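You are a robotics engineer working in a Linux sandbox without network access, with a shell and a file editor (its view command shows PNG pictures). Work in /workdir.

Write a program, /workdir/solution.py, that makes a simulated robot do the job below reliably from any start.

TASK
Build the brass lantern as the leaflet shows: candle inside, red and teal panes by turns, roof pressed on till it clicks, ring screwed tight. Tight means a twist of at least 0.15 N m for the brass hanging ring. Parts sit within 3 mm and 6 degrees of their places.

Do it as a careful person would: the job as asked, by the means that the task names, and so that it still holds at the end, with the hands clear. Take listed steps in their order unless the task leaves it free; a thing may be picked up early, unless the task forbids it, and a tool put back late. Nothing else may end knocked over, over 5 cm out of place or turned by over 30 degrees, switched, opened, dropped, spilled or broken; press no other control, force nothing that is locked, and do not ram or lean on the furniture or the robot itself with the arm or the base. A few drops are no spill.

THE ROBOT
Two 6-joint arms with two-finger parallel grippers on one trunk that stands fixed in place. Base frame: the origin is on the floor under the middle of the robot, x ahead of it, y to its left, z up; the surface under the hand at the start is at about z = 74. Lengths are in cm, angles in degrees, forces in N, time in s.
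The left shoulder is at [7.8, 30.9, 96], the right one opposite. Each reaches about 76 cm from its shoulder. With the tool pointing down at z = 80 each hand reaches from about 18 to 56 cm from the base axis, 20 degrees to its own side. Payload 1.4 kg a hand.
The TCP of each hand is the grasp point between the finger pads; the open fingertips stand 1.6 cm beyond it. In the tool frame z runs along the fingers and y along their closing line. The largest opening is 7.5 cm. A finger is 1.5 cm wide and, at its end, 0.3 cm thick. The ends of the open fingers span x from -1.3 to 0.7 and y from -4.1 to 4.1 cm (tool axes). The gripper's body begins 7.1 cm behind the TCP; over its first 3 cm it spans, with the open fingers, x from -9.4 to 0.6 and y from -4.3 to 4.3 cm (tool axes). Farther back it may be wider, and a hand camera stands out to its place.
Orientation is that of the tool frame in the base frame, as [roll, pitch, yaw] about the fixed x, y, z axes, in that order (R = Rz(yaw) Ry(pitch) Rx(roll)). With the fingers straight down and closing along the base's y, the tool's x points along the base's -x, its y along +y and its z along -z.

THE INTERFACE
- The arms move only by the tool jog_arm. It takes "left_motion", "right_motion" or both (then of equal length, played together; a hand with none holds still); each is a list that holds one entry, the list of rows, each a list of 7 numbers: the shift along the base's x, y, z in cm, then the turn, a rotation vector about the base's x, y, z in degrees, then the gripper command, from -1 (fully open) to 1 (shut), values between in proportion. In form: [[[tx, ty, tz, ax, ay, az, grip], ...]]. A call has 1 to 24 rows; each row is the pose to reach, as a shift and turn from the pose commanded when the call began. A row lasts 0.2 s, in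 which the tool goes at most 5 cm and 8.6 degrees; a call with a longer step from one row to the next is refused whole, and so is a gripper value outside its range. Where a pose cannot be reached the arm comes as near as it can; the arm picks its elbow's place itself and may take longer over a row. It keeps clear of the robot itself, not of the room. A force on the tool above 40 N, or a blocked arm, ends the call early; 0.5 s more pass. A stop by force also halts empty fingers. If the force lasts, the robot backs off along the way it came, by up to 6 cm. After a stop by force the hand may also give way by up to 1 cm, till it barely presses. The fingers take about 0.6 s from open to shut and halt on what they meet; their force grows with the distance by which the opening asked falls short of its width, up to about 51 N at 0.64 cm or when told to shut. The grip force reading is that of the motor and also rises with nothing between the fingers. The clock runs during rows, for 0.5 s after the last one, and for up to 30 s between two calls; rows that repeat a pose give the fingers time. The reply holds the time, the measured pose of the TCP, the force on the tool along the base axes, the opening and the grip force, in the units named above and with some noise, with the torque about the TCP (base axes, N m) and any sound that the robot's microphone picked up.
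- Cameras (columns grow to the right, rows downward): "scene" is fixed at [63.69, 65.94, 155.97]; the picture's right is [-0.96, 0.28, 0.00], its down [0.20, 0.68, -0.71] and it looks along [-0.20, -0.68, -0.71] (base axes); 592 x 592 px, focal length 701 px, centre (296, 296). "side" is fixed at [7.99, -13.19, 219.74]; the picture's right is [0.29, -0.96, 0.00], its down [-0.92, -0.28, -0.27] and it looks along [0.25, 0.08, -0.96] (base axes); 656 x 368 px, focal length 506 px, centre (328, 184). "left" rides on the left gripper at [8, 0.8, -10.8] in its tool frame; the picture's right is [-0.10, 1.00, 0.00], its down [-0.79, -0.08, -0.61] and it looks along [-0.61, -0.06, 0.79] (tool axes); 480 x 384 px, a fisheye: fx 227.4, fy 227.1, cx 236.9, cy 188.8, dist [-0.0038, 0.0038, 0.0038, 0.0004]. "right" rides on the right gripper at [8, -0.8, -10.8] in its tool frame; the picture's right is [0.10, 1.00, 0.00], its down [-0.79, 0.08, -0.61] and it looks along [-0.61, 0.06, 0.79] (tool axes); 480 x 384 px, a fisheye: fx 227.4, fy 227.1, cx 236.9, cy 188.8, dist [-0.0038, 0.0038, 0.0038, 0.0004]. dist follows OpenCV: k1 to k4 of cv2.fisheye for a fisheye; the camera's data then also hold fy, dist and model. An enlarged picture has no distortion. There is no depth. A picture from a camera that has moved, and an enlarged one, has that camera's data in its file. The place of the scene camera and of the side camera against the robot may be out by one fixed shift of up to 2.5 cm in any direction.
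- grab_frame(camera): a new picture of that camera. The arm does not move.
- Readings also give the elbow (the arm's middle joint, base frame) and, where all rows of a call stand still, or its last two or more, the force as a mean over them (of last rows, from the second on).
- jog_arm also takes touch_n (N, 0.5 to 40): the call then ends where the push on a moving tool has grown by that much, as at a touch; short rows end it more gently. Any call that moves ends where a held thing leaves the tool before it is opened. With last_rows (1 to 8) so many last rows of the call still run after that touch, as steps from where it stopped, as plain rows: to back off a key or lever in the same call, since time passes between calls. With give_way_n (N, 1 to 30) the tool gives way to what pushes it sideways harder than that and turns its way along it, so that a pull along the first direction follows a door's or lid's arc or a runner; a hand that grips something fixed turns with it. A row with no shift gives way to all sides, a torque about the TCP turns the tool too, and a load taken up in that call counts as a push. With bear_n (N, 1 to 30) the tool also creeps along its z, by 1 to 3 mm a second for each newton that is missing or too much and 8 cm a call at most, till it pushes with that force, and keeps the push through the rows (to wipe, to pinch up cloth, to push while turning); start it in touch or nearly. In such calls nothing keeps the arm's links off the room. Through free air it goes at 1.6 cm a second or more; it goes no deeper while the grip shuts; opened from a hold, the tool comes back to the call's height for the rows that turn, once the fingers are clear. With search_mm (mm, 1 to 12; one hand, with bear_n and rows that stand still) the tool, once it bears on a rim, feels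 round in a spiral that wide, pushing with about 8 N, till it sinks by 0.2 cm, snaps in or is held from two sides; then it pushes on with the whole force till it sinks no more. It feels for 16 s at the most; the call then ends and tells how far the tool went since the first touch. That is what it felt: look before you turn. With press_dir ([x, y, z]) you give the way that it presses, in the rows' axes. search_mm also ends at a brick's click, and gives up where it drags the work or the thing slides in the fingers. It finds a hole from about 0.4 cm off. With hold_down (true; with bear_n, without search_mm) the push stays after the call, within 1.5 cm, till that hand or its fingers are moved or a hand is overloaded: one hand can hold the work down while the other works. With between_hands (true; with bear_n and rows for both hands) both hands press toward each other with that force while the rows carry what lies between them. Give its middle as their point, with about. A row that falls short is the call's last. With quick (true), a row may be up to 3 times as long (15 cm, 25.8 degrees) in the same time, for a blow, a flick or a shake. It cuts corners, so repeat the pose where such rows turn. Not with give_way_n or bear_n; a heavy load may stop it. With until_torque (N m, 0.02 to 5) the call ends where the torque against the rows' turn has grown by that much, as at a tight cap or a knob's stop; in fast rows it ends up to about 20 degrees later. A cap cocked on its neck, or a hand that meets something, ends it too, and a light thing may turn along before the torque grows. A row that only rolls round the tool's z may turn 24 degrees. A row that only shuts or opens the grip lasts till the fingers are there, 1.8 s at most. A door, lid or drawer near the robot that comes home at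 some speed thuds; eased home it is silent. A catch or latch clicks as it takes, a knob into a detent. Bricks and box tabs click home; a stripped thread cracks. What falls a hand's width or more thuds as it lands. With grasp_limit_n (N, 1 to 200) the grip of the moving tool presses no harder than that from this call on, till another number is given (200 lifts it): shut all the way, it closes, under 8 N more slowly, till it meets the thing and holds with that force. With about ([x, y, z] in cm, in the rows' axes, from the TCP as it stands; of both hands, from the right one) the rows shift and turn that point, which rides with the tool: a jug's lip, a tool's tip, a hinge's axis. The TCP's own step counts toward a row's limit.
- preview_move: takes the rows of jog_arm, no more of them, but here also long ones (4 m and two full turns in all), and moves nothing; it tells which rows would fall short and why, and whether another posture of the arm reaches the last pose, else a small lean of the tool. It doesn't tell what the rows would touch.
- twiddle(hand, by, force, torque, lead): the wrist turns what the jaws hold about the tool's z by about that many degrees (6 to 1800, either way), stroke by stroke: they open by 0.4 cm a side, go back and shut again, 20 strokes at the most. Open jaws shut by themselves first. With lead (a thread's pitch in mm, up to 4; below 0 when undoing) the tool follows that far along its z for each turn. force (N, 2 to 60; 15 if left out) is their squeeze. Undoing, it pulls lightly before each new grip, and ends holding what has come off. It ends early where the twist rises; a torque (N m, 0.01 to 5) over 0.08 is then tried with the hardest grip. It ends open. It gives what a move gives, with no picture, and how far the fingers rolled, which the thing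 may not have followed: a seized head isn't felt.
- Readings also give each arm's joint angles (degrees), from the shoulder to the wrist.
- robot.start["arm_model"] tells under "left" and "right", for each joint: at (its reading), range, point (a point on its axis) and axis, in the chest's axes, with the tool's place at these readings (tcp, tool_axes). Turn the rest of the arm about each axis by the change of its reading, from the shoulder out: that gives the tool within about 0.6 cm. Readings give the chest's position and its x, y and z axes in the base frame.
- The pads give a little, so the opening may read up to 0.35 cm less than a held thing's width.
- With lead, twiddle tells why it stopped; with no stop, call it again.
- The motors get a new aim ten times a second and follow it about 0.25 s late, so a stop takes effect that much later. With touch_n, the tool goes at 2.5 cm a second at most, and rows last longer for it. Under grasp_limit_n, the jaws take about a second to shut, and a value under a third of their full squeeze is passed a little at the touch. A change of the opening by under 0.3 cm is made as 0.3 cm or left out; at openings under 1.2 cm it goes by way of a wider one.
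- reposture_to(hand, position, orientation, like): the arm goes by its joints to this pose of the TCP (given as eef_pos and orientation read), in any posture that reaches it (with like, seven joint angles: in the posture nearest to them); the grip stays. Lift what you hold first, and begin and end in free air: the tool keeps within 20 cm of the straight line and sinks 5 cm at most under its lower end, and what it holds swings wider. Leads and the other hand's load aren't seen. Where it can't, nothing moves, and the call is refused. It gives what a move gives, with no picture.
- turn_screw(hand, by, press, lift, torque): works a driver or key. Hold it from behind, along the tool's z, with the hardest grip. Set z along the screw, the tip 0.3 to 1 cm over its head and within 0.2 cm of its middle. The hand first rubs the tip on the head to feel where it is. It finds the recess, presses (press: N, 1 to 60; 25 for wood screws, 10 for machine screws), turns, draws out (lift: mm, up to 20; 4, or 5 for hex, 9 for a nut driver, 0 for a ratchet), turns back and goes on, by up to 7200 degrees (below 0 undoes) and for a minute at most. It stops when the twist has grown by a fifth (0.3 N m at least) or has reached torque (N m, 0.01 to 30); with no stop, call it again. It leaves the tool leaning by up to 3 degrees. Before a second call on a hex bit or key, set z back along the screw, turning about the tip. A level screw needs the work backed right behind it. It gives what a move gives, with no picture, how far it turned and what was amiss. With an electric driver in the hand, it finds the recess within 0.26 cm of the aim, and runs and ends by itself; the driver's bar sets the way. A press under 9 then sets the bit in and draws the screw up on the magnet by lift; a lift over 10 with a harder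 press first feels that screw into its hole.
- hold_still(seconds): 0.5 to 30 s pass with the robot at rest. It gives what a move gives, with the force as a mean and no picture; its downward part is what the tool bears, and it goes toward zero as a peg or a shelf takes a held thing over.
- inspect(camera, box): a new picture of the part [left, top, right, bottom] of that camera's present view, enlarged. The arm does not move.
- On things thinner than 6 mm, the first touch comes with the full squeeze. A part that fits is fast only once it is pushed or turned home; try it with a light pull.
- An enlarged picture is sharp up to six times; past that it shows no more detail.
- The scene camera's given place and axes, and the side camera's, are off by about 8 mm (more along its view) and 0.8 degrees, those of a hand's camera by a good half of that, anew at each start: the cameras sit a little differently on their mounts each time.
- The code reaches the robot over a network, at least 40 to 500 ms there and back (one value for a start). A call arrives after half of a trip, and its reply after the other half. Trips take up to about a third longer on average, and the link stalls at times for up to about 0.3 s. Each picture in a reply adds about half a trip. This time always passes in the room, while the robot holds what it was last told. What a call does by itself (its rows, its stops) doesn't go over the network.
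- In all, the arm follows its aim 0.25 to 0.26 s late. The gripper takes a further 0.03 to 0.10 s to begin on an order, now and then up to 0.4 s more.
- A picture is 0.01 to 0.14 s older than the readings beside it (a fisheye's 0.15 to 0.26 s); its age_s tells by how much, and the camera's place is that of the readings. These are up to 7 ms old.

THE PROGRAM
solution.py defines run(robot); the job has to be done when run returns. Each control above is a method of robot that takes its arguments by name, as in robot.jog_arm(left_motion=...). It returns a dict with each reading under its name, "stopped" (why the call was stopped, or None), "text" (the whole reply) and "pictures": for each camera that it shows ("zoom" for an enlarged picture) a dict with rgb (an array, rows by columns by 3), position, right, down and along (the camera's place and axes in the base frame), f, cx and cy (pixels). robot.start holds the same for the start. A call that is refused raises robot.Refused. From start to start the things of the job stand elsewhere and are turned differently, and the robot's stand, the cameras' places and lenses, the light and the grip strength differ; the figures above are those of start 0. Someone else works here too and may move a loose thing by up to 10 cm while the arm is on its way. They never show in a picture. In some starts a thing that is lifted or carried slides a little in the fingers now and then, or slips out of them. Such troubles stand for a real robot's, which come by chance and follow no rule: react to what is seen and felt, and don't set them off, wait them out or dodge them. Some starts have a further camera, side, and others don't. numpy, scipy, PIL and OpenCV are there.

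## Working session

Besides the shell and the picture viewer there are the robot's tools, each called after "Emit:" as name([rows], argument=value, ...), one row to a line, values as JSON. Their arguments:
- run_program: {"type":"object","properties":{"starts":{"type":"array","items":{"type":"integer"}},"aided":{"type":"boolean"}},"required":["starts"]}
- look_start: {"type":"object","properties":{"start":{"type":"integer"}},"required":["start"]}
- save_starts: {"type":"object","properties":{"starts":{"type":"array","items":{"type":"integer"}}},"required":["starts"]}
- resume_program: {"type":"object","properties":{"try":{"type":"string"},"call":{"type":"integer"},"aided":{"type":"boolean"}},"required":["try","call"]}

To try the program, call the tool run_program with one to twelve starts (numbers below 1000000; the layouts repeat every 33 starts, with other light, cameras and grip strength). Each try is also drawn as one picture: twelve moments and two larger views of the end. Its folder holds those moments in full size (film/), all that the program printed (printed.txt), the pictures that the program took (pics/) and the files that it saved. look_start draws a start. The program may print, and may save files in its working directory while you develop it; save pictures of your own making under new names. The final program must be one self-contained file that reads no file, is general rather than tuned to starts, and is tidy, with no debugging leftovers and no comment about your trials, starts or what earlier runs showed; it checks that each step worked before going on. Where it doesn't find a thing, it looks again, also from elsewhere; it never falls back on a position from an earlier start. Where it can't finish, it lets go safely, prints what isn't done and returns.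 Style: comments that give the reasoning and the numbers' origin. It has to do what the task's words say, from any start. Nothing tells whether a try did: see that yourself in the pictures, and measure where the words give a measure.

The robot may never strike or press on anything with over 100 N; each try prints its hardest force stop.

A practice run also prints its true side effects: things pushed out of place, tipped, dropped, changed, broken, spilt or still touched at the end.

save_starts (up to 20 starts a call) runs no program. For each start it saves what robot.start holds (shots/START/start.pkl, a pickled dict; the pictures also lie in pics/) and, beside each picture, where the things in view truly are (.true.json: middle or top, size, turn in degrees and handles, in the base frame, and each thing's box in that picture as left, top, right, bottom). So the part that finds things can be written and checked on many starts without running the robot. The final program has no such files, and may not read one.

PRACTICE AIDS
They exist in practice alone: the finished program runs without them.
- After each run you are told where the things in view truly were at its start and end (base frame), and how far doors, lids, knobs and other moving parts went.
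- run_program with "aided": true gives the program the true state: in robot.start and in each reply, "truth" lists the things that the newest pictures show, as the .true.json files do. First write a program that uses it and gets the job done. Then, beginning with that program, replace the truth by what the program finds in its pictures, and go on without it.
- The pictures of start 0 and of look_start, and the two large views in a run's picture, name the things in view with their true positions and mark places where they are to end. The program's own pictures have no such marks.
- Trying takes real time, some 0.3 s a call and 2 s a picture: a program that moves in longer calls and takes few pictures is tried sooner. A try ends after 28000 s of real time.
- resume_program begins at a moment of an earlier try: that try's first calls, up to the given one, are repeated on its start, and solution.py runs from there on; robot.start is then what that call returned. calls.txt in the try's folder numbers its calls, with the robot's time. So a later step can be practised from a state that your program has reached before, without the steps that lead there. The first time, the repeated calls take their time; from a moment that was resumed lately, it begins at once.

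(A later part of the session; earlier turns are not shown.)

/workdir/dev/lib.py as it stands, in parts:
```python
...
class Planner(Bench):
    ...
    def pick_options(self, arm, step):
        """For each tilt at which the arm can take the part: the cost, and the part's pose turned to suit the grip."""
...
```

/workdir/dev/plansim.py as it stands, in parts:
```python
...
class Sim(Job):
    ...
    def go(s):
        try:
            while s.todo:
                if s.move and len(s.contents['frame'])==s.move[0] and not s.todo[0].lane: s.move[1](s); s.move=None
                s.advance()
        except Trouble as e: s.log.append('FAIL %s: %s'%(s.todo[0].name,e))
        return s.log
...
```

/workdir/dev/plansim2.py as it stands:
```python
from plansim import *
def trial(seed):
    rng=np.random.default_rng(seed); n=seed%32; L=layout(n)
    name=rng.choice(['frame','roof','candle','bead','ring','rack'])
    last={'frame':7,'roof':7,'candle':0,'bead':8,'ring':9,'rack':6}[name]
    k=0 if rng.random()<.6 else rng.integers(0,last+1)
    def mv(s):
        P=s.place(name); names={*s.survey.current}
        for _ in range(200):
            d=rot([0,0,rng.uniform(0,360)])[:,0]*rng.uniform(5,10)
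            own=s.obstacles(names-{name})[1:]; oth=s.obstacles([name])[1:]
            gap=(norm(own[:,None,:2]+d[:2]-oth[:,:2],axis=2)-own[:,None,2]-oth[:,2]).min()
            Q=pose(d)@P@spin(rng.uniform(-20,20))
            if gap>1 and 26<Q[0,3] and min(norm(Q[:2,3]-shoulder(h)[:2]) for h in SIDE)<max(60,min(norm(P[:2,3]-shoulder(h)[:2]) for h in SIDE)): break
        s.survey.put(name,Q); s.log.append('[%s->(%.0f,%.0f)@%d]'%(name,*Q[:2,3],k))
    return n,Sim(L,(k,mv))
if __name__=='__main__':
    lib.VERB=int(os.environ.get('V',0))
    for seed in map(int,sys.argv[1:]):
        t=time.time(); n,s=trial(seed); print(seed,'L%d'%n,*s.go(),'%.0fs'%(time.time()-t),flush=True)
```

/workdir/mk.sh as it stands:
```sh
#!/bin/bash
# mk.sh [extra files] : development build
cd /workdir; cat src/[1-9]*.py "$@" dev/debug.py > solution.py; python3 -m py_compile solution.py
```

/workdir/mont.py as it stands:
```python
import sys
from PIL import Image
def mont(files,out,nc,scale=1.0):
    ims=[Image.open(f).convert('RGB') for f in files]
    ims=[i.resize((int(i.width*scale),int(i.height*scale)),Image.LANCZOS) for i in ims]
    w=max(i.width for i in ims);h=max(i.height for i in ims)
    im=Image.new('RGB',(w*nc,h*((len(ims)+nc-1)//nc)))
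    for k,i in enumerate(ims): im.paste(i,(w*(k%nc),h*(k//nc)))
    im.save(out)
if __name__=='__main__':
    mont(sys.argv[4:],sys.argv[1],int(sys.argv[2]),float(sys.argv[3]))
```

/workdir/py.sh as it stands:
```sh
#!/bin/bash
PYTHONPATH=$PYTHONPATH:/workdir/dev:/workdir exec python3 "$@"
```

```bash
cd /workdir && cat > /tmp/t1.py <<'EOF'
from plansim2 import *
lib.VERB=1
for seed in (29,45,93):
    n,s=trial(seed); print(s.go())
    for st in s.todo[:3]:
        print({h:sorted(s.pick_options(a,st)) for h,a in s.arms.items()})
EOF
./py.sh /tmp/t1.py | grep -v 'shut\|post'; ./mk.sh
```

```text
short [0.   3.23 0.   0.   4.4  6.01 1.34 0.   0.4  0.51]
goal [43.  9.] 120.42216131873866 set() [0.  0.  0.  0.  0.  0.  0.  0.  0.4 0. ]
short [0. 0. 0. 0. 0. 0. 0. 0. 0. 0.]
grip right 30.0 17.815014754158653
short [0.]
grip left 5.0 33.94160280731984
short [0.]
['[rack->(27,29)@0]', 'slide(43,9)', 'FAIL red pane: neither arm can carry the red pane to its place']
{'left': [], 'right': []}
{'left': [], 'right': []}
{'left': [0, 5, 10, 15, 20, 25, 30], 'right': []}
short [0.   0.   9.63 0.56 0.   0.35 0.   0.4  0.4  0.4 ]
goal [35.5 13.5] -119.21924669048461 set() [0.   0.   0.   0.   0.   0.   0.75 0.   0.   0.  ]
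short [0.   0.   0.   0.   0.   0.   1.94 0.   0.   0.  ]
goal [37. 12.] -60.14138555207532 set() [0. 0. 0. 0. 0. 0. 0. 0. 0. 0.]
short [0. 0. 0. 0. 0. 0. 0. 0. 0. 0.]
grip right 25.00000000000003 7.141291961708276
short [0.]
['[rack->(28,38)@0]', 'slide(35,14)', 'slide(37,12)', 'FAIL red pane: neither arm can carry the red pane to its place']
{'left': [], 'right': []}
{'left': [0, 5], 'right': []}
{'left': [0, 5, 10], 'right': []}
short [0.   3.23 0.   0.   0.4  8.16 3.77 0.   0.4  0.51]
goal [41.5 10.5] 121.2201936956028 set() [0.   0.   0.   0.   0.   0.   0.   0.   0.4  0.01]
short [0. 0. 0. 0. 0. 0. 0. 0. 0. 0.]
grip right 30.0 17.815014754158653
short [0.]
grip left 0.0 47.949492529179736
short [0.]
['[rack->(26,31)@0]', 'slide(41,11)', 'FAIL red pane: neither arm can carry the red pane to its place']
{'left': [], 'right': []}
{'left': [], 'right': []}
{'left': [0, 5, 10, 15, 20, 25, 30, 35, 40, 45], 'right': [45]}
```

View /workdir/shots/29/pics/000_scene.png

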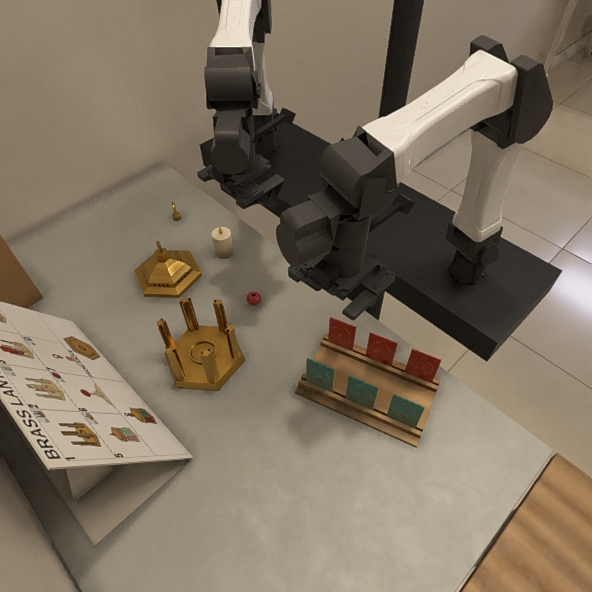

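Emit:
run_program(starts=[23,25,29,48,33])

```text
start 23: the program ran to its end; ended at 779 s after 544 calls; force stops 0; side effects: none; picture: runs/026_start23/film.png
truly, at the start (base frame, cm): brass lantern frame middle [64.6, -3.3, 79.6], turned 29.0 degrees; short battery candle middle [49.5, -39.0, 78.3], turned 46.0 degrees; red glass pane middle [45.0, 33.7, 79.4], turned -83.0 degrees; teal glass pane middle [55.0, 34.9, 79.4], turned -83.0 degrees; red glass pane middle [46.0, 25.8, 79.4], turned -83.0 degrees; teal glass pane middle [55.9, 26.9, 79.4], turned -83.0 degrees; red glass pane middle [46.9, 17.8, 79.4], turned -83.0 degrees; teal glass pane middle [56.9, 19.0, 79.4], turned -83.0 degrees; red glass bead middle [47.7, 0.2, 75.2], turned -99.0 degrees; brass lantern roof middle [65.9, -26.8, 79.3], turned -47.0 degrees; brass hanging ring middle [45.6, -46.3, 76.6], turned 49.0 degrees; pane rack middle [50.9, 26.3, 75.1], turned -83.0 degrees; fox lid middle [43.0, 82.0, 75.8], turned -84.0 degrees
truly, at the end (base frame, cm): brass lantern frame middle [45.6, -0.8, 79.6], turned 15.0 degrees; short battery candle middle [45.7, -0.8, 80.1], turned 49.0 degrees; red glass pane middle [47.3, -6.4, 80.4], turned -165.0 degrees; teal glass pane middle [51.3, -2.2, 80.4], turned -104.0 degrees; red glass pane middle [40.0, 0.7, 80.4], turned -104.0 degrees; teal glass pane middle [41.6, -5.0, 80.4], turned 136.0 degrees; red glass pane middle [49.7, 3.4, 80.4], turned 136.0 degrees; teal glass pane middle [44.1, 4.8, 80.4], turned -164.0 degrees; red glass bead middle [45.6, -0.7, 93.3], turned -130.0 degrees; brass lantern roof middle [45.6, -0.8, 89.9], turned -44.0 degrees; brass hanging ring middle [45.6, -0.8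, 97.1], turned 73.0 degrees; pane rack middle [50.9, 26.3, 75.1], turned -83.0 degrees
Trying again: the roof sits on a post
The lantern is built.

start 25: the program ran to its end; ended at 1044 s after 577 calls; force stops 0; side effects: none; picture: runs/026_start25/film.png
truly, at the start (base frame, cm): brass lantern frame middle [61.9, 4.7, 79.6], turned -6.0 degrees; short battery candle middle [35.8, -33.6, 78.3], turned -137.0 degrees; red glass pane middle [35.0, 35.0, 79.4], turned -84.0 degrees; teal glass pane middle [44.9, 36.1, 79.4], turned -84.0 degrees; red glass pane middle [35.9, 27.1, 79.4], turned -84.0 degrees; teal glass pane middle [45.8, 28.2, 79.4], turned -84.0 degrees; red glass pane middle [36.8, 19.1, 79.4], turned -84.0 degrees; teal glass pane middle [46.7, 20.2, 79.4], turned -84.0 degrees; red glass bead middle [45.1, 6.7, 75.2], turned -14.0 degrees; brass lantern roof middle [58.4, -20.8, 79.3], turned -157.0 degrees; brass hanging ring middle [56.2, -36.6, 76.6], turned -58.0 degrees; pane rack middle [40.9, 27.6, 75.1], turned -84.0 degrees
truly, at the end (base frame, cm): brass lantern frame middle [46.9, 2.0, 79.6], turned -11.0 degrees; short battery candle middle [47.0, 2.0, 80.1], turned -115.0 degrees; red glass pane middle [45.8, -3.7, 80.4], turned 169.0 degrees; teal glass pane middle [51.2, -1.8, 80.4], turned -131.0 degrees; red glass pane middle [42.5, 5.7, 80.4], turned -131.0 degrees; teal glass pane middle [41.4, 0.1, 80.4], turned -70.0 degrees; red glass pane middle [52.3, 3.9, 80.4], turned -71.0 degrees; teal glass pane middle [48.0, 7.7, 80.4], turned 169.0 degrees; red glass bead middle [46.9, 1.9, 93.3], turned -36.0 degrees; brass lantern roof middle [46.9, 2.0, 89.9], turned -131.0 degrees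; brass hanging ring middle [46.9, 2.0, 97.1], turned -63.0 degrees; pane rack middle [40.8, 27.6, 75.1], turned -84.0 degrees
Trying again: the red pane missed its groove
Trying again: the red pane caught on its way in
The lantern is built.

start 29: the program ran to its end; ended at 784 s after 521 calls; force stops 0; side effects: none; picture: runs/026_start29/film.png
truly, at the start (base frame, cm): brass lantern frame middle [51.6, 2.3, 79.6], turned 131.0 degrees; short battery candle middle [30.2, -18.1, 78.3], turned 74.0 degrees; red glass pane middle [25.9, 35.6, 79.4], turned -71.0 degrees; teal glass pane middle [35.4, 38.8, 79.4], turned -71.0 degrees; red glass pane middle [28.6, 28.0, 79.4], turned -71.0 degrees; teal glass pane middle [38.0, 31.3, 79.4], turned -71.0 degrees; red glass pane middle [31.2, 20.4, 79.4], turned -71.0 degrees; teal glass pane middle [40.6, 23.7, 79.4], turned -71.0 degrees; red glass bead middle [35.1, -1.6, 75.2], turned -77.0 degrees; brass lantern roof middle [43.9, -21.7, 79.3], turned 13.0 degrees; brass hanging ring middle [31.1, -36.5, 76.6], turned 62.0 degrees; pane rack middle [33.3, 29.6, 75.1], turned -71.0 degrees
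truly, at the end (base frame, cm): brass lantern frame middle [40.1, 6.4, 79.6], turned 59.0 degrees; short battery candle middle [40.0, 6.5, 80.1], turned 13.0 degrees; red glass pane middle [34.9, 3.6, 80.4], turned -61.0 degrees; teal glass pane middle [40.0, 0.6, 80.4], turned 179.0 degrees; red glass pane middle [40.1, 12.2, 80.4], turned 179.0 degrees; teal glass pane middle [35.1, 9.3, 80.4], turned -121.0 degrees; red glass pane middle [45.0, 3.4, 80.4], turned -121.0 degrees; teal glass pane middle [45.2, 9.1, 80.4], turned -61.0 degrees; red glass bead middle [40.2, 6.4, 93.3], turned -76.0 degrees; brass lantern roof middle [40.1, 6.4, 89.9], turned 59.0 degrees; brass hanging ring middle [40.1, 6.4, 97.1], turned 44.0 degrees; pane rack middle [33.2, 29.6, 75.1], turned -71.0 degrees
The lantern is built.

start 48: the program ran to its end; ended at 799 s after 556 calls; force stops 0; side effects: none; picture: runs/026_start48/film.png
truly, at the start (base frame, cm): brass lantern frame middle [56.8, -7.7, 79.6], turned -152.0 degrees; short battery candle middle [36.8, -15.9, 78.3], turned 82.0 degrees; red glass pane middle [48.1, 35.3, 79.4], turned -91.0 degrees; teal glass pane middle [58.1, 35.2, 79.4], turned -91.0 degrees; red glass pane middle [48.0, 27.3, 79.4], turned -91.0 degrees; teal glass pane middle [58.0, 27.2, 79.4], turned -91.0 degrees; red glass pane middle [47.9, 19.3, 79.4], turned -91.0 degrees; teal glass pane middle [57.9, 19.2, 79.4], turned -91.0 degrees; red glass bead middle [41.8, -8.9, 75.2], turned -162.0 degrees; brass lantern roof middle [52.5, -36.9, 79.3], turned -131.0 degrees; brass hanging ring middle [36.3, -39.0, 76.6], turned 6.0 degrees; pane rack middle [53.0, 27.2, 75.1], turned -91.0 degrees
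truly, at the end (base frame, cm): brass lantern frame middle [47.0, 0.0, 79.6], turned -127.0 degrees; short battery candle middle [47.1, 0.0, 80.1], turned 75.0 degrees; red glass pane middle [51.7, -3.5, 80.4], turned -127.0 degrees; teal glass pane middle [52.4, 2.4, 80.4], turned -67.0 degrees; red glass pane middle [41.7, -2.2, 80.4], turned -66.0 degrees; teal glass pane middle [46.4, -5.8, 80.4], turned 174.0 degrees; red glass pane middle [47.8, 5.7, 80.4], turned 173.0 degrees; teal glass pane middle [42.4, 3.6, 80.4], turned -127.0 degrees; red glass bead middle [47.1, 0.0, 93.3], turned -158.0 degrees; brass lantern roof middle [47.0, 0.0, 89.9], turned -67.0 degrees; brass hanging ring middle [47.0, 0.0, 97.1], turned 41.0 degrees; pane rack middle [52.9, 27.2, 75.1], turned -91.0 degrees
Trying again: stopped in row 8 (left hand): the held thing left the tool; the commanded pose is now the measured one
The lantern is built.

start 33: the program ran to its end; ended at 805 s after 527 calls; force stops 0; side effects: none; picture: runs/026_start33/film.png
truly, at the start (base frame, cm): brass lantern frame middle [63.0, -15.7, 79.6], turned 83.0 degrees; short battery candle middle [36.1, -29.3, 78.3], turned -64.0 degrees; red glass pane middle [50.0, 25.4, 79.4], turned -112.0 degrees; teal glass pane middle [59.3, 21.7, 79.4], turned -112.0 degrees; red glass pane middle [47.1, 18.0, 79.4], turned -112.0 degrees; teal glass pane middle [56.4, 14.3, 79.4], turned -112.0 degrees; red glass pane middle [44.1, 10.5, 79.4], turned -112.0 degrees; teal glass pane middle [53.4, 6.8, 79.4], turned -112.0 degrees; red glass bead middle [33.9, -15.2, 75.2], turned 62.0 degrees; brass lantern roof middle [57.3, -41.8, 79.3], turned -31.0 degrees; brass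 hanging ring middle [41.8, -42.5, 76.6], turned 103.0 degrees; fox lid middle [38.0, 77.0, 75.8], turned -84.0 degrees; pane rack middle [51.7, 16.1, 75.1], turned -112.0 degrees
truly, at the end (base frame, cm): brass lantern frame middle [41.4, -6.5, 79.6], turned 103.0 degrees; short battery candle middle [41.4, -6.4, 80.1], turned -65.0 degrees; red glass pane middle [45.3, -10.7, 80.4], turned -137.0 degrees; teal glass pane middle [47.1, -5.3, 80.4], turned -77.0 degrees; red glass pane middle [35.7, -7.8, 80.4], turned -77.0 degrees; teal glass pane middle [39.6, -12.0, 80.4], turned 163.0 degrees; red glass pane middle [43.1, -0.9, 80.4], turned 163.0 degrees; teal glass pane middle [37.4, -2.2, 80.4], turned -137.0 degrees; red glass bead middle [41.5, -6.5, 93.3], turned 28.0 degrees; brass lantern roof middle [41.4, -6.5, 89.9], turned 43.0 degrees; brass hanging ring middle [41.4, -6.5, 97.1], turned 102.0 degrees; pane rack middle [51.7, 16.1, 75.1], turned -112.0 degrees
Trying again: the candle isn't where it was
The lantern is built.
```

```bash
cd /workdir; for t in 23 25 29 48 33; do echo "== $t"; grep -a 'goal\|set_down\|seen.*bead\|TROUBLE\|real' runs/026_start$t/log.txt | cut -c1-200; done; echo; grep -a -A45 '===== roof' runs/026_start23/log.txt | cut -c1-170 | head -90
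```

```text
== 23
[57 48s]   seen scene bead q 0.75 miss 2.79 [47.61 -0.07  0.32] 
[62 48s] goal [46.  0.] 53.13 {'bead'} [0.   0.   0.   0.   0.   0.72 0.42 0.   0.   0.  ]
[75 70s] set_down [ 49. -20.  74.] 0.0 [ 14.86  36.69 113.61  -1.8   92.13  -0.73]
[83 81s]   seen right bead q 0.79 miss 2.05 [ 49.06 -20.03  -1.41] 
[83 81s] goal [46.  0.] 53.13 set() [0.   0.   0.   0.   0.   0.72 0.42 0.   0.   0.  ]
[364 450s] TROUBLE the roof sits on a post
[376 466s]   seen scene bead q 0.8 miss 1.17 [ 48.89 -20.16  -0.26] 
[544 779s] real 1526.8 cpu 51.96
== 25
[58 70s]   seen scene bead q 0.77 miss 2.86 [45.49  6.84 -0.01] 
[63 70s] goal [46.   1.5] -5.47 {'bead'} [0. 0. 0. 0. 0. 0. 0. 0. 0. 0.]
[74 100s] set_down [ 39. -15.  74.] 0.0 [ 22.99  28.04 128.96  -2.18  88.96  -2.63]
[82 114s]   seen right bead q 0.77 miss 2.16 [ 38.91 -15.     0.61] 
[82 114s] goal [46.   1.5] -5.47 set() [0. 0. 0. 0. 0. 0. 0. 0. 0. 0.]
[168 268s] TROUBLE the red pane missed its groove
[180 288s]   seen scene bead q 0.81 miss 1.37 [ 39.42 -15.28   1.08] 
[200 326s] TROUBLE the red pane caught on its way in
[212 343s]   seen scene bead q 0.8 miss 1.62 [ 39.43 -15.33   1.08] 
[577 1044s] real 1800.78 cpu 54.81
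== 29
[61 63s]   seen scene bead q 0.79 miss 4.1 [35.46 -1.8  -1.13] 
[64 63s] goal [40.  6.] -5.22 {'bead'} [0.   0.   0.   2.42 0.   0.   0.   0.   0.   0.  ]
[76 86s] set_down [29.  -7.5 74. ] 0.0 [ 43.    18.86 144.51 -13.76  80.22 -12.58]
[84 96s]   seen right bead q 0.81 miss 1.29 [29.04 -7.42  0.47] 
[84 96s] goal [40.  6.] -5.22 set() [0.   0.   0.   2.43 0.   0.   0.   0.   0.   0.  ]
[104 132s] goal [40.  6.] -5.22 set() [0.   0.   0.   2.43 0.   0.   0.   0.   0.   0.  ]
[196 255s] goal [40.  6.] -65.22 set() [0. 0. 0. 0. 0. 0. 0.]
[521 784s] real 1396.83 cpu 53.76
== 48
[59 55s]   seen scene bead q 0.71 miss 4.4 [41.05 -9.12  0.57] 
[60 55s] goal [46.  0.] 53.13 {'bead'} [0. 0. 0. 0. 0. 0. 0. 0. 0. 0.]
[72 75s] set_down [ 44.  -22.5  74. ] 0.0 [ 10.54  27.04 128.95 -11.14  86.45   0.98]
[80 86s]   seen right bead q 0.81 miss 2.9 [ 44.23 -22.57  -1.23] 
[80 86s] goal [46.  0.] 53.13 set() [0. 0. 0. 0. 0. 0. 0. 0. 0. 0.]
[245 309s] TROUBLE stopped in row 8 (left hand): the held thing left the tool; the commanded pose is now the measured one
[257 321s]   seen scene bead q 0.79 miss 4.87 [ 44.25 -22.61   1.4 ] 
[556 799s] real 1526.02 cpu 57.59
== 33
[53 54s]   seen scene bead q 0.72 miss 5.25 [ 34.29 -15.3    2.99] 
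[58 54s] goal [41.5 -6. ] 44.6 {'bead'} [0. 0. 0. 0. 0. 0. 0. 0. 0. 0.]
[69 76s] set_down [ 46.5 -27.5  74. ] 0.0 [  7.19  32.42 120.18   1.37 105.38  30.81]
[77 89s]   seen right bead q 0.81 miss 1.51 [ 46.62 -27.42  -0.88] 
[77 89s] goal [41.5 -6. ] 44.6 set() [0. 0. 0. 0. 0. 0. 0. 0. 0. 0.]
[104 140s] TROUBLE the candle isn't where it was
[123 149s]   seen scene bead q 0.78 miss 3.81 [ 46.66 -27.34   0.01] 
[527 805s] real 1515.66 cpu 53.73

[337 415s] ===== roof
[337 415s] short [0.]
[337 415s] grip right 35.0 9.7
[343 426s]    locate right roof 0.83 0.91 [ 0.02 -0.49 -0.13 -0.39  0.13 -0.16]
[346 432s] shut 2.57 [ 0.03  0.01  0.21 -0.09 -0.09 -0.43]
[348 434s]    locate right roof 0.79 0.9 [-0.02  0.04 -0.05  0.14  0.02  0.04]
[353 442s]    locate right roof 0.77 0.9 [-0.   -0.    0.02  0.06 -0.02  0.08]
[354 442s]    locate left roof 0.76 0.92 [-0.3   0.48 -0.34 -0.27  0.26  0.16]
[354 442s]    locate left frame 0.87 0.5 [-0.02  0.2  -0.1  -0.06  0.13  0.16]
[354 442s]   gauge left [-0.3   0.27 -0.24 -0.2   0.14 -0.  ] [0.05 0.04 0.04]
[355 442s]    locate right roof 0.79 0.93 [-0.    0.    0.    0.02 -0.02  0.  ]
[355 442s]    locate right frame 0.82 0.11 [ 0.44 -0.19  0.16  0.18 -0.22  0.04]
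[355 442s]   gauge right [-0.39  0.23 -0.17 -0.16  0.19 -0.04] [0.05 0.04 0.07]
[358 446s]  hover [ 0.08 -0.   -0.07 -0.18 -0.28 -0.03] room 9.15 lag [-0.25  0.08 -0.7  -0.77 -0.6  -0.22]
[359 448s]  lower -0.2 [0.08 0.13 0.83] [-1.3  0.3  2.3]
[360 449s]  lower -0.2 [0.17 0.18 0.74] [0.  0.2 3.2] 0.5
[361 450s]  lower -0.2 [0.35 0.37 0.59] [-0.8 -0.8  5.8] 0.5
[362 450s]    locate right roof 0.73 0.9 [-0.39 -0.07  0.03 -0.55  3.3   0.31]
[363 450s]    locate left roof 0.75 0.91 [-0.22  0.69 -0.21 -0.25  0.18  0.39]
[363 450s]    locate left frame 0.86 0.37 [-0.    0.21 -0.11  0.2  -0.18  0.17]
[363 450s]   gauge left [-0.19  0.52 -0.1  -0.44  0.36  0.22] [0.05 0.05 0.04]
[364 450s]    locate right roof 0.73 0.93 [-0.   -0.    0.01  0.   -0.    0.02]
[364 450s]    locate right frame 0.76 0.08 [ 0.3  -0.42  0.04  0.22 -0.09 -0.21]
[364 450s]   gauge right [-0.28  0.46 -0.03 -0.22  0.08  0.23] [0.03 0.03 0.12]
[364 450s]  rest [0.21 0.11 0.52] 1.29
[364 450s] TROUBLE the roof sits on a post
[364 450s] ===== roof
[372 466s]   seen scene frame q 0.87 miss 1.52 [46.29 -0.48 52.98] 
[373 466s]   seen scene rack q 0.87 miss 3.33 [50.86 26.09  6.88] 
[374 466s]   FALSE sight scene ring
[375 466s]   seen right ring q 0.89 miss 0.81 [ 45.57 -46.8   48.41] 
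[376 466s]   seen scene bead q 0.8 miss 1.17 [ 48.89 -20.16  -0.26] 
[376 466s] short [0.]
[381 478s]    locate right roof 0.74 0.91 [ 0.03  0.02  0.01  0.07  0.08 -0.02]
[382 478s]    locate left roof 0.75 0.93 [-0.31  0.48 -0.33 -0.2   0.25  0.11]
[382 478s]    locate left frame 0.85 0.5 [-0.03  0.17 -0.1  -0.07  0.09  0.16]
[382 478s]   gauge left [-0.3   0.3  -0.22 -0.12  0.16 -0.04] [0.05 0.04 0.04]
[383 478s]    locate right roof 0.75 0.93 [ 0.    0.    0.   -0.   -0.02  0.02]
[383 478s]    locate right frame 0.81 0.09 [ 0.43 -0.23  0.12  0.15 -0.07 -0.08]
[383 478s]   gauge right [-0.41  0.25 -0.14 -0.16  0.05  0.09] [0.05 0.04 0.08]
[385 482s]  hover [ 0.01  0.06  0.22  0.19 -0.17  0.15] room 10.64 lag [-0.12 -0.2  -0.56 -1.11 -0.24 -0.23]
[386 484s]  lower -0.2 [ 0.15 -0.01  0.27] [ 0.   0.  -1.4]
[387 484s]    locate right roof 0.73 0.9 [-0.05 -0.02  0.    0.01  0.04  0.07]
[388 484s]    locate left roof 0.71 0.91 [-0.29  0.66 -0.29 -0.18  0.28  0.38]
[388 484s]    locate left frame 0.82 0.38 [-0.02  0.19 -0.09  0.1  -0.09  0.13]
[388 484s]   gauge left [-0.25  0.49 -0.2  -0.28  0.37  0.26] [0.05 0.05 0.04]
[389 484s]    locate right roof 0.74 0.94 [-0.    0.    0.    0.    0.    0.02]
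[389 484s]    locate right frame 0.8 0.09 [ 0.36 -0.41  0.17  0.14 -0.11 -0.23]
[389 484s]   gauge right [-0.34  0.44 -0.16 -0.14  0.11  0.25] [0.04 0.03 0.09]
[389 484s]  rest [-0.02  0.03  0.08] 0.34
[391 487s] press right 16.0
[393 490s]    locate right roof 0.72 0.98 [ 0.26 -0.16  0.07  0.57 -0.16  0.31]
[396 495s]  press 12 [ 0.15  0.03  0.24 -0.37  0.3   0.1 ] [-3.2 -2.9  8.8]
[397 497s]  press 20 [ 0.3   0.04  0.41 -0.46  0.7   0.09] [-3.3 -3.3 16.4]
[398 498s] !! jog_arm ['heard: snap']
[398 498s]  press 24 [ 0.33  0.13  0.64 -0.49  0.6  -0.  ] [-0.6 -0.4 22.1]
[403 505s]   seen left frame q 0.85 miss 3.8 [46.27 -0.49 53.01] 
[404 505s]    locate left frame 0.84 1.0 [-0.04  0.04 -0.15 -0.06  0.08  0.12]
[404 505s]    locate left roof 0.82 1.0 [ 0.06  0.04 -0.    0.14 -0.19  0.19]
[404 505s] ===== bead
[404 505s] grip right 30.0 1.84
[410 514s]    locate right bead 0.75 1.0 [ 0.22  0.11 -0.08 -0.27  0.64  0.16]
[413 519s] shut 3.25 [ 0.14 -0.02  0.05  0.22  0.28  0.23]
[415 521s]    locate right bead 0.76 0.91 [ 0.11 -0.02 -0.04  0.07 -0.43 -0.2 ]
[418 527s]    locate right bead 0.72 0.89 [-0.01 -0.01  0.01  0.26  0.12 -0.2 ]
[419 527s]    locate left bead 0.7 0.48 [-0.44  0.38 -0.16 -0.24 -0.1  -0.  ]
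[419 527s]    locate left frame 0.88 0.05 [-0.04  0.14 -0.06  0.06 -0.08  0.02]
[419 527s]   gauge left [-0.34  0.29 -0.11 -0.32 -0.04 -0.02] [0.07 0.18 0.07]
[420 527s]    locate right bead 0.81 0.89 [ 0.03  0.01 -0.01 -0.08 -0.01 -0.  ]
[420 527s]    locate right frame 0.83 0.14 [ 0.32 -0.3   0.13  0.31 -0.4   0.22]
[420 527s]   gauge right [-0.24  0.37 -0.14 -0.49  0.29 -0.22] [0.04 0.03 0.03]
[422 530s]  hover [0.02 0.07 0.15 0.03 0.1  0.26] room 5.3 lag [-0.15 -0.18  0.29 -0.71 -0.23 -0.02]
```

View /workdir/runs/026_start25/film.png

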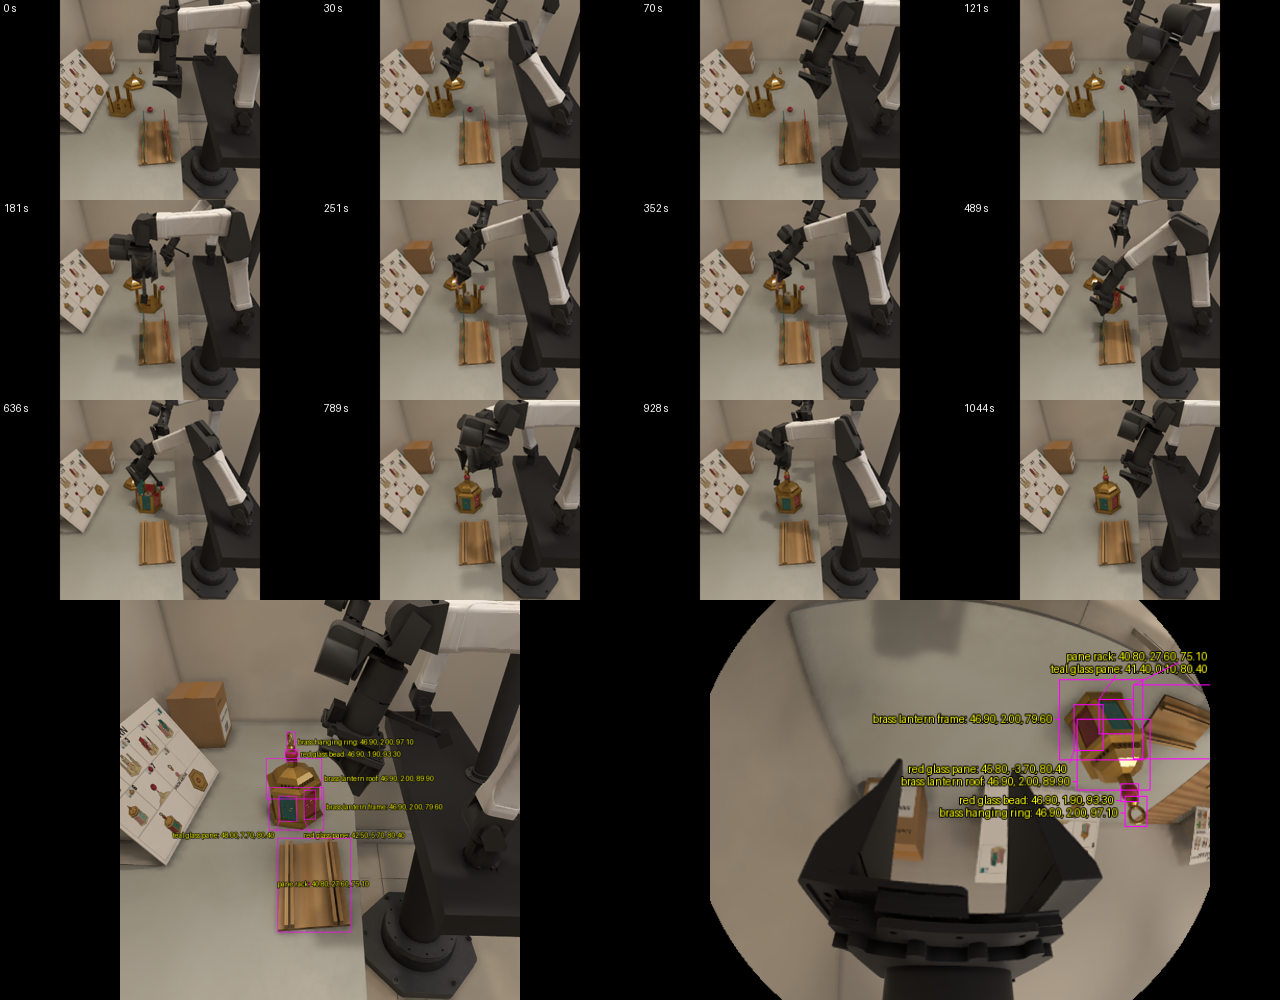

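```bash
cd /workdir && awk '/===== red pane/{n++} n>=2 && n<=4' runs/026_start25/log.txt | grep -av 'locate\|seen' | cut -c1-170 | head -70; echo; for d in runs/021_* runs/023_* runs/026_*; do echo $d $(awk '/===== roof/{n++} n==1' $d/log.txt | grep -a ' hover\| lower\| rest\|TROUBLE' | head -5 | sed 's/^\[[0-9 s]*\]//; s/room.*//; s/\] \[.*/]/' | tr -s ' '); done
```

```text
[168 268s] ===== red pane
[180 288s] short [0.]
[186 303s]   gauge left [ 0.09 -0.19 -0.16  0.02  0.11 -0.2 ] [0.04 0.03 0.03]
[187 303s]   gauge right [ 0.16 -0.01 -0.15 -0.25 -0.25 -1.08] [0.07 0.07 0.03]
[190 310s]  hover [-0.02  0.03 -0.13 -0.03 -0.06  0.12] room 10.45 lag [ 0.26 -0.25 -0.02 -0.54  0.59  0.14]
[191 312s]  lower 0 [ 0.09 -0.17  0.54] [ 0.4 -0.1 -0.4]
[192 313s]  lower 0 [ 0.16 -0.15  0.4 ] [ 0.7 -1.   0.3] 0
[193 314s]  lower 0 [ 0.15 -0.18  0.4 ] [ 0.8 -1.1 -0.9] 0
[194 316s]  lower 0 [ 0.19 -0.16 -0.07] [ 0.2 -0.5  0.2] 0.5
[194 316s]  corners [0.1]
[196 321s]  lower 7.5 [ 1.1  -0.21  1.8 ] [ 0.  -1.2  6.4]
[197 322s]  lower 7.5 [ 1.1  -0.14  1.79] [-0.4 -0.8  6. ] 0
[198 324s]  lower 7.5 [ 0.99 -0.15  1.75] [-1.8  2.3  4.6] 0
[199 325s]  lower 7.5 [ 1.01 -0.11  1.71] [-0.9  0.2  6. ] 0.5
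[200 326s]  lower 7.5 [ 1.01 -0.13  1.7 ] [-0.2 -1.   8.2] 0.5
[200 326s] TROUBLE the red pane caught on its way in
[200 326s] ===== red pane
[212 343s] short [0.]
[218 358s]   gauge left [ 0.03 -0.22 -0.14  0.02  0.1  -0.24] [0.04 0.03 0.04]
[219 358s]   gauge right [ 0.21  0.07 -0.17 -0.37 -0.11 -0.94] [0.07 0.07 0.03]
[222 364s]  hover [-0.09  0.   -0.08  0.1   0.16  0.02] room 9.82 lag [-0.32 -0.26  0.46 -0.82 -0.07 -0.13]
[223 366s]  lower 0 [ 0.17 -0.03  0.21] [-1.5  0.5  0. ]
[223 366s]  corners [0.13]
[225 372s]  lower 7.5 [0.05 0.02 0.14] [ 0.   0.1 -0.8]
[227 372s]   gauge left [ 0.11 -0.16 -0.11 -0.05 -0.06 -0.08] [0.03 0.03 0.03]
[228 372s]   gauge right [ 0.49  0.25 -0.38 -0.37 -0.4  -0.19] [0.09 0.09 0.06]
[228 372s]  corners [0.11 0.08]
[229 377s]  lower 2.55 [0.05 0.13 0.07] [ 0.7  0.1 -0.5]
[234 381s] ===== red pane
[234 381s] short [0.]
[234 381s] grip left 35.0 11.84
[242 396s] shut 5.32 [ 0.24  0.08  0.02 -0.08  0.09  0.02]
[248 405s]   gauge left [-0.46 -0.08 -0.16  0.27  0.19  0.09] [0.03 0.03 0.03]
[249 405s]   gauge right [-0.49 -0.14 -0.1  -0.1  -0.2   0.53] [0.06 0.12 0.04]
[251 410s]  hover [ 0.03 -0.02  0.12  0.09 -0.2   0.19] room 12.06 lag [-0.19  0.25  0.14 -0.37 -0.46 -0.17]
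[252 412s]  lower 0 [-0.01  0.02  0.1 ] [-0.3  0.2  0.5]
[252 412s]  corners [-0.01]
[254 416s]  lower 7.5 [ 0.02  0.05 -0.08] [ 1.1 -1.1 -0.5]
[256 416s]   gauge left [-0.42 -0.03 -0.18  0.36  0.37  0.03] [0.03 0.03 0.03]
[257 416s]   gauge right [-0.53  0.01 -0.17  0.04 -0.06  0.4 ] [0.07 0.15 0.07]
[257 416s]  corners [ 0.   -0.01]
[258 421s]  lower 3.37 [ 0.02 -0.03  0.14] [-0.1 -0.6  0.2]

runs/021_start36 hover [ 0.09 -0. -0.02 -0.09 -0.04 0.16] lower -0.2 [ 0.09 -0.07 0.38] rest [-0.02 0.03 0.13] 0.55 hover [ 0.08 0.01 -0.07 0.01 -0.06 -0.05] lower 1.9 [ 0. -0.02 -0.24]
runs/021_start38
runs/021_start44 hover [-0.04 0.01 -0.11 0.05 0.31 0.02] lower -0.2 [-0.02 0.07 0.33] rest [-0. 0.06 0.1 ] 0.51 hover [ 0.05 0.04 0.08 -0.08 -0.15 0.02] lower 1.9 [-0.02 0.02 0.11]
runs/021_start47 TROUBLE the roof isn't where it was
runs/021_start48
runs/021_start49 hover [ 0.02 -0. 0.09 -0.26 0.07 0.28] lower -0.2 [0. 0.08 0.32] rest [0.02 0.01 0.14] 0.33 hover [-0.06 -0.03 -0.04 0.1 0.19 -0.09] lower 1.9 [0.02 0.04 0.16]
runs/021_start50 hover [ 0.18 -0.06 0.46 -0.27 -0.61 -0.01] lower -0.2 [ 0.01 -0.01 0.57] rest [0.05 0.02 0.12] 0.61 hover [ 0.02 0.03 0. 0.1 -0.03 0.09] lower 1.9 [-0.14 0.02 0.22]
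runs/021_start52 hover [ 0.04 -0. 0.13 0.03 -0.19 -0.06] lower -0.2 [-0.03 0.05 0.36] rest [0.02 0.02 0.12] 0.63 hover [ 0.03 -0.03 -0.07 -0.07 0.4 -0.03] lower 1.9 [-0.02 -0.04 -0.73]
runs/023_start66 hover [ 0.04 -0.03 0.19 -0.25 -0.03 0.01] lower -0.2 [-0.02 0.02 0.28] rest [-0.01 0.02 0.09] 0.36 hover [ 0.01 0.04 0.03 -0.03 -0.01 0.06] lower 1.9 [ 0.02 -0.03 0.05]
runs/023_start67 TROUBLE the roof isn't where it was
runs/023_start68 hover [-0.06 0.04 -0.18 -0.08 0.02 0.07] lower -0.2 [-0.02 0.1 0.29] rest [0.05 0. 0.04] 0.1 hover [ 0.08 -0.03 0.24 0.05 0.16 0.07] lower 1.9 [-0.08 -0.04 -0.47]
runs/023_start70 hover [ 0.07 0.01 -0.06 0.13 -0.05 0.04] lower -0.2 [0. 0.08 0.28] rest [0.02 0.02 0.09] 0.44 hover [ 0.05 -0.02 -0.01 0.23 0.19 0. ] lower 1.9 [ 0.03 -0.01 0.34]
runs/023_start71 hover [-0. 0. 0.04 0.15 0.18 0.05] lower -0.2 [0.03 0.05 0.27] rest [0.03 0. 0.07] 0.2 TROUBLE the bead has slipped hover [-0.04 0.02 -0.17 0.05 0.18 0.1 ]
runs/023_start72 hover [-0.03 0. -0.15 -0.01 0.14 0.17] lower -0.2 [0.11 0.12 0.45] rest [0.01 0.03 0.15] 0.66 hover [-0.05 0.01 -0.12 -0.07 0.04 0.08] lower 1.9 [0.02 0.05 0.15]
runs/023_start73 hover [-0.06 -0.06 0.12 0.01 0.31 0. ] lower -0.2 [0.01 0.03 0.33] rest [-0.01 0.04 0.11] 0.07 hover [ 0. 0.08 -0.16 0.02 0. -0.01] lower 1.9 [0.02 0.01 0.12]
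runs/023_start74 hover [-0.06 0.04 -0.02 0.1 -0.07 -0.23] lower -0.2 [-0.01 0.07 0.89] lower -0.2 [0.05 0.1 0.88] lower -0.2 [0.17 0.13 0.82] TROUBLE the roof caught on its way in
runs/023_start75 hover [-0.05 -0.07 0.02 -0.1 0.02 -0.22] lower -0.2 [0.01 0.03 0.29] rest [0.03 0.01 0.09] 0.12 hover [-0.01 -0.04 -0.14 0.01 0.29 -0.06] lower 1.9 [ 0.02 -0.01 0.17]
runs/023_start76 hover [-0.01 0.07 0.01 0.09 -0.07 0.16] lower -0.2 [ 0.02 -0.01 0.26] rest [-0.01 0.03 0.05] 0.22 hover [ 0.01 0.03 0.04 0.15 0. -0.12] lower 1.9 [ 0.01 -0.06 0.01]
runs/023_start78 TROUBLE stopped in row 8 (right hand): the held thing left the tool; the commanded pose is now the measured one
runs/023_start81 hover [-0.05 0.02 0.1 0.13 0.21 0.21] lower -0.2 [ 0.1 -0.05 0.28] rest [ 0.03 -0.02 0.07] 0.47 hover [-0.04 -0.02 -0.23 0.07 0. -0.05] lower 1.9 [0.08 0.01 0.25]
runs/026_start23 hover [ 0.08 -0. -0.07 -0.18 -0.28 -0.03] lower -0.2 [0.08 0.13 0.83] lower -0.2 [0.17 0.18 0.74] lower -0.2 [0.35 0.37 0.59] rest [0.21 0.11 0.52] 1.29
runs/026_start25 hover [-0.05 0.05 0.21 -0.02 0.25 -0.09] lower -0.2 [-0.03 0.03 0.28] rest [-0.01 0.1 0.12] 0.09 hover [-0.01 0.04 0.09 0.08 -0.39 0.04] lower 1.9 [0. 0.06 0.41]
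runs/026_start29 hover [-0.01 -0.08 -0.11 -0.23 -0.17 -0.08] lower -0.2 [0.09 0. 0.31] rest [-0.03 0.02 0.12] 0.58 hover [-0.03 -0.01 -0.12 -0.01 -0.16 0.2 ] lower 1.9 [ 0.04 -0.02 0.38]
runs/026_start33 hover [-0.04 -0.04 0.14 -0.18 0.14 0.07] lower -0.2 [0.01 0. 0.29] rest [-0. 0.03 0.11] 0.64 hover [-0.03 0.03 0.07 -0.21 0.11 0.2 ] lower 1.9 [ 0.06 -0.01 0.2 ]
runs/026_start48 hover [ 0.04 0.07 -0.03 -0.06 -0.1 0.23] lower -0.2 [0. 0.06 0.34] rest [0.05 0.02 0.12] 0.68 hover [ 0.02 -0.01 -0.18 0.04 -0.09 -0.08] lower 1.9 [0.07 0.05 0.64]
```

```bash
cd /workdir && awk '/===== red pane/{n++} n==1' runs/026_start25/log.txt | cut -c1-170 | head -70; cat dev/panes.sh; python3 mont.py /tmp/m1.png 2 0.8 runs/026_start25/fit/0186.jpg runs/026_start25/fit/0187.jpg runs/026_start25/fit/0167.jpg runs/026_start25/fit/0168.jpg
```

```text
[136 215s] ===== red pane
[136 215s] short [0.]
[136 215s] grip left 40.0 25.65
[143 230s]    locate left red pane 0.92 0.79 [-0.2   0.18  0.11  0.09  0.12 -0.01]
[146 237s] shut 5.32 [ 0.14  0.09  0.01 -0.34 -0.22 -0.32]
[148 240s]    locate left red pane 0.91 0.88 [-0.05 -0.01  0.06 -0.05  0.46  0.28]
[151 245s]    locate left red pane 0.91 0.9 [-0.02  0.   -0.03 -0.06  0.1  -0.05]
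[152 245s]    locate left red pane 0.92 0.9 [0.01 0.   0.   0.01 0.04 0.01]
[152 245s]    locate left frame 0.81 0.22 [-0.02  0.3   0.05 -0.01 -0.03  0.16]
[152 245s]   gauge left [-0.12 -0.27 -0.12  0.03  0.1  -0.15] [0.04 0.03 0.03]
[153 245s]    locate right red pane 0.88 0.77 [-0.46 -0.02 -0.21 -0.13 -0.54 -1.01]
[153 245s]    locate right frame 0.76 0.29 [-0.39 -0.21 -0.11 -0.04 -0.08 -0.1 ]
[153 245s]   gauge right [-0.02 -0.06 -0.12 -0.06 -0.52 -0.9 ] [0.07 0.07 0.03]
[157 254s]  hover [-0.07  0.04 -0.21 -0.12  0.15  0.11] room 9.76 lag [ 0.01  0.11 -0.53  0.04  0.47 -0.02]
[158 256s]  lower 0 [ 0.1  -0.1   0.52] [-1.  -0.3 -0.1]
[159 257s]  lower 0 [-0.03 -0.06  0.  ] [-0.7 -0.3  2.3] 0.5
[159 257s]  corners [-0.06]
[161 263s]  lower 7.5 [ 0.73 -0.11  2.29] [-5.   1.7  9.4]
[162 264s]  lower 7.5 [ 0.8  -0.1   2.29] [-3.2 -1.2 11.6] 0
[163 265s]  lower 7.5 [ 0.81 -0.08  2.31] [-2.2 -0.7 10.3] 0
[164 267s]  lower 7.5 [ 0.81 -0.1   2.25] [-2.7 -1.  11.1] 0.5
[165 268s]  lower 7.5 [ 1.16 -0.11 -1.38] [ 2.  -0.1  0.1] 0.5
[166 268s]    locate left red pane 0.89 0.67 [-0.38  0.01 -0.53  0.04  2.28  1.26]
[167 268s]    locate left red pane 0.9 0.69 [ 0.01  0.   -0.01  0.03  0.08  0.05]
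[167 268s]    locate left frame 0.79 0.36 [-0.31  0.16  0.1  -0.02  0.51  0.24]
[167 268s]   gauge left [ 0.12 -0.29 -0.07 -0.23 -0.34 -0.2 ] [0.03 0.03 0.03]
[168 268s]    locate right red pane 0.86 0.51 [-0.07  0.07 -0.34 -0.65 -0.53 -0.47]
[168 268s]    locate right frame 0.75 0.54 [-0.41 -0.2  -0.1  -0.15 -0.09 -0.06]
[168 268s]   gauge right [ 0.38 -0.01 -0.25 -0.48 -0.54 -0.41] [0.1  0.1  0.07]
[168 268s]  corners [0.86 0.62]
[168 268s] TROUBLE the red pane missed its groove
for d in "$@"; do echo -n == $d; awk '/=====/{p=($0~/pane/); nm=$4} p&&/DROP/{printf "\n%s",$0} p&&/hover/{sub(/.*hover/,""); sub(/\] room.*/,""); split($0,a," "); printf "\n%s %s|", nm, substr($0,1,20)} p&&/lower 0 /{sub(/.*lower 0 /,""); sub(/\].*/,"]"); printf "%s",$0} p&&/lower 7.5/{sub(/.*lower 7.5 /,""); sub(/\].*/,"]"); printf " -> %s",$0} p&&/corners/{sub(/.*corners/," c"); printf "%s",$0}' $d/log.txt | tr -s ' '; echo; done
```

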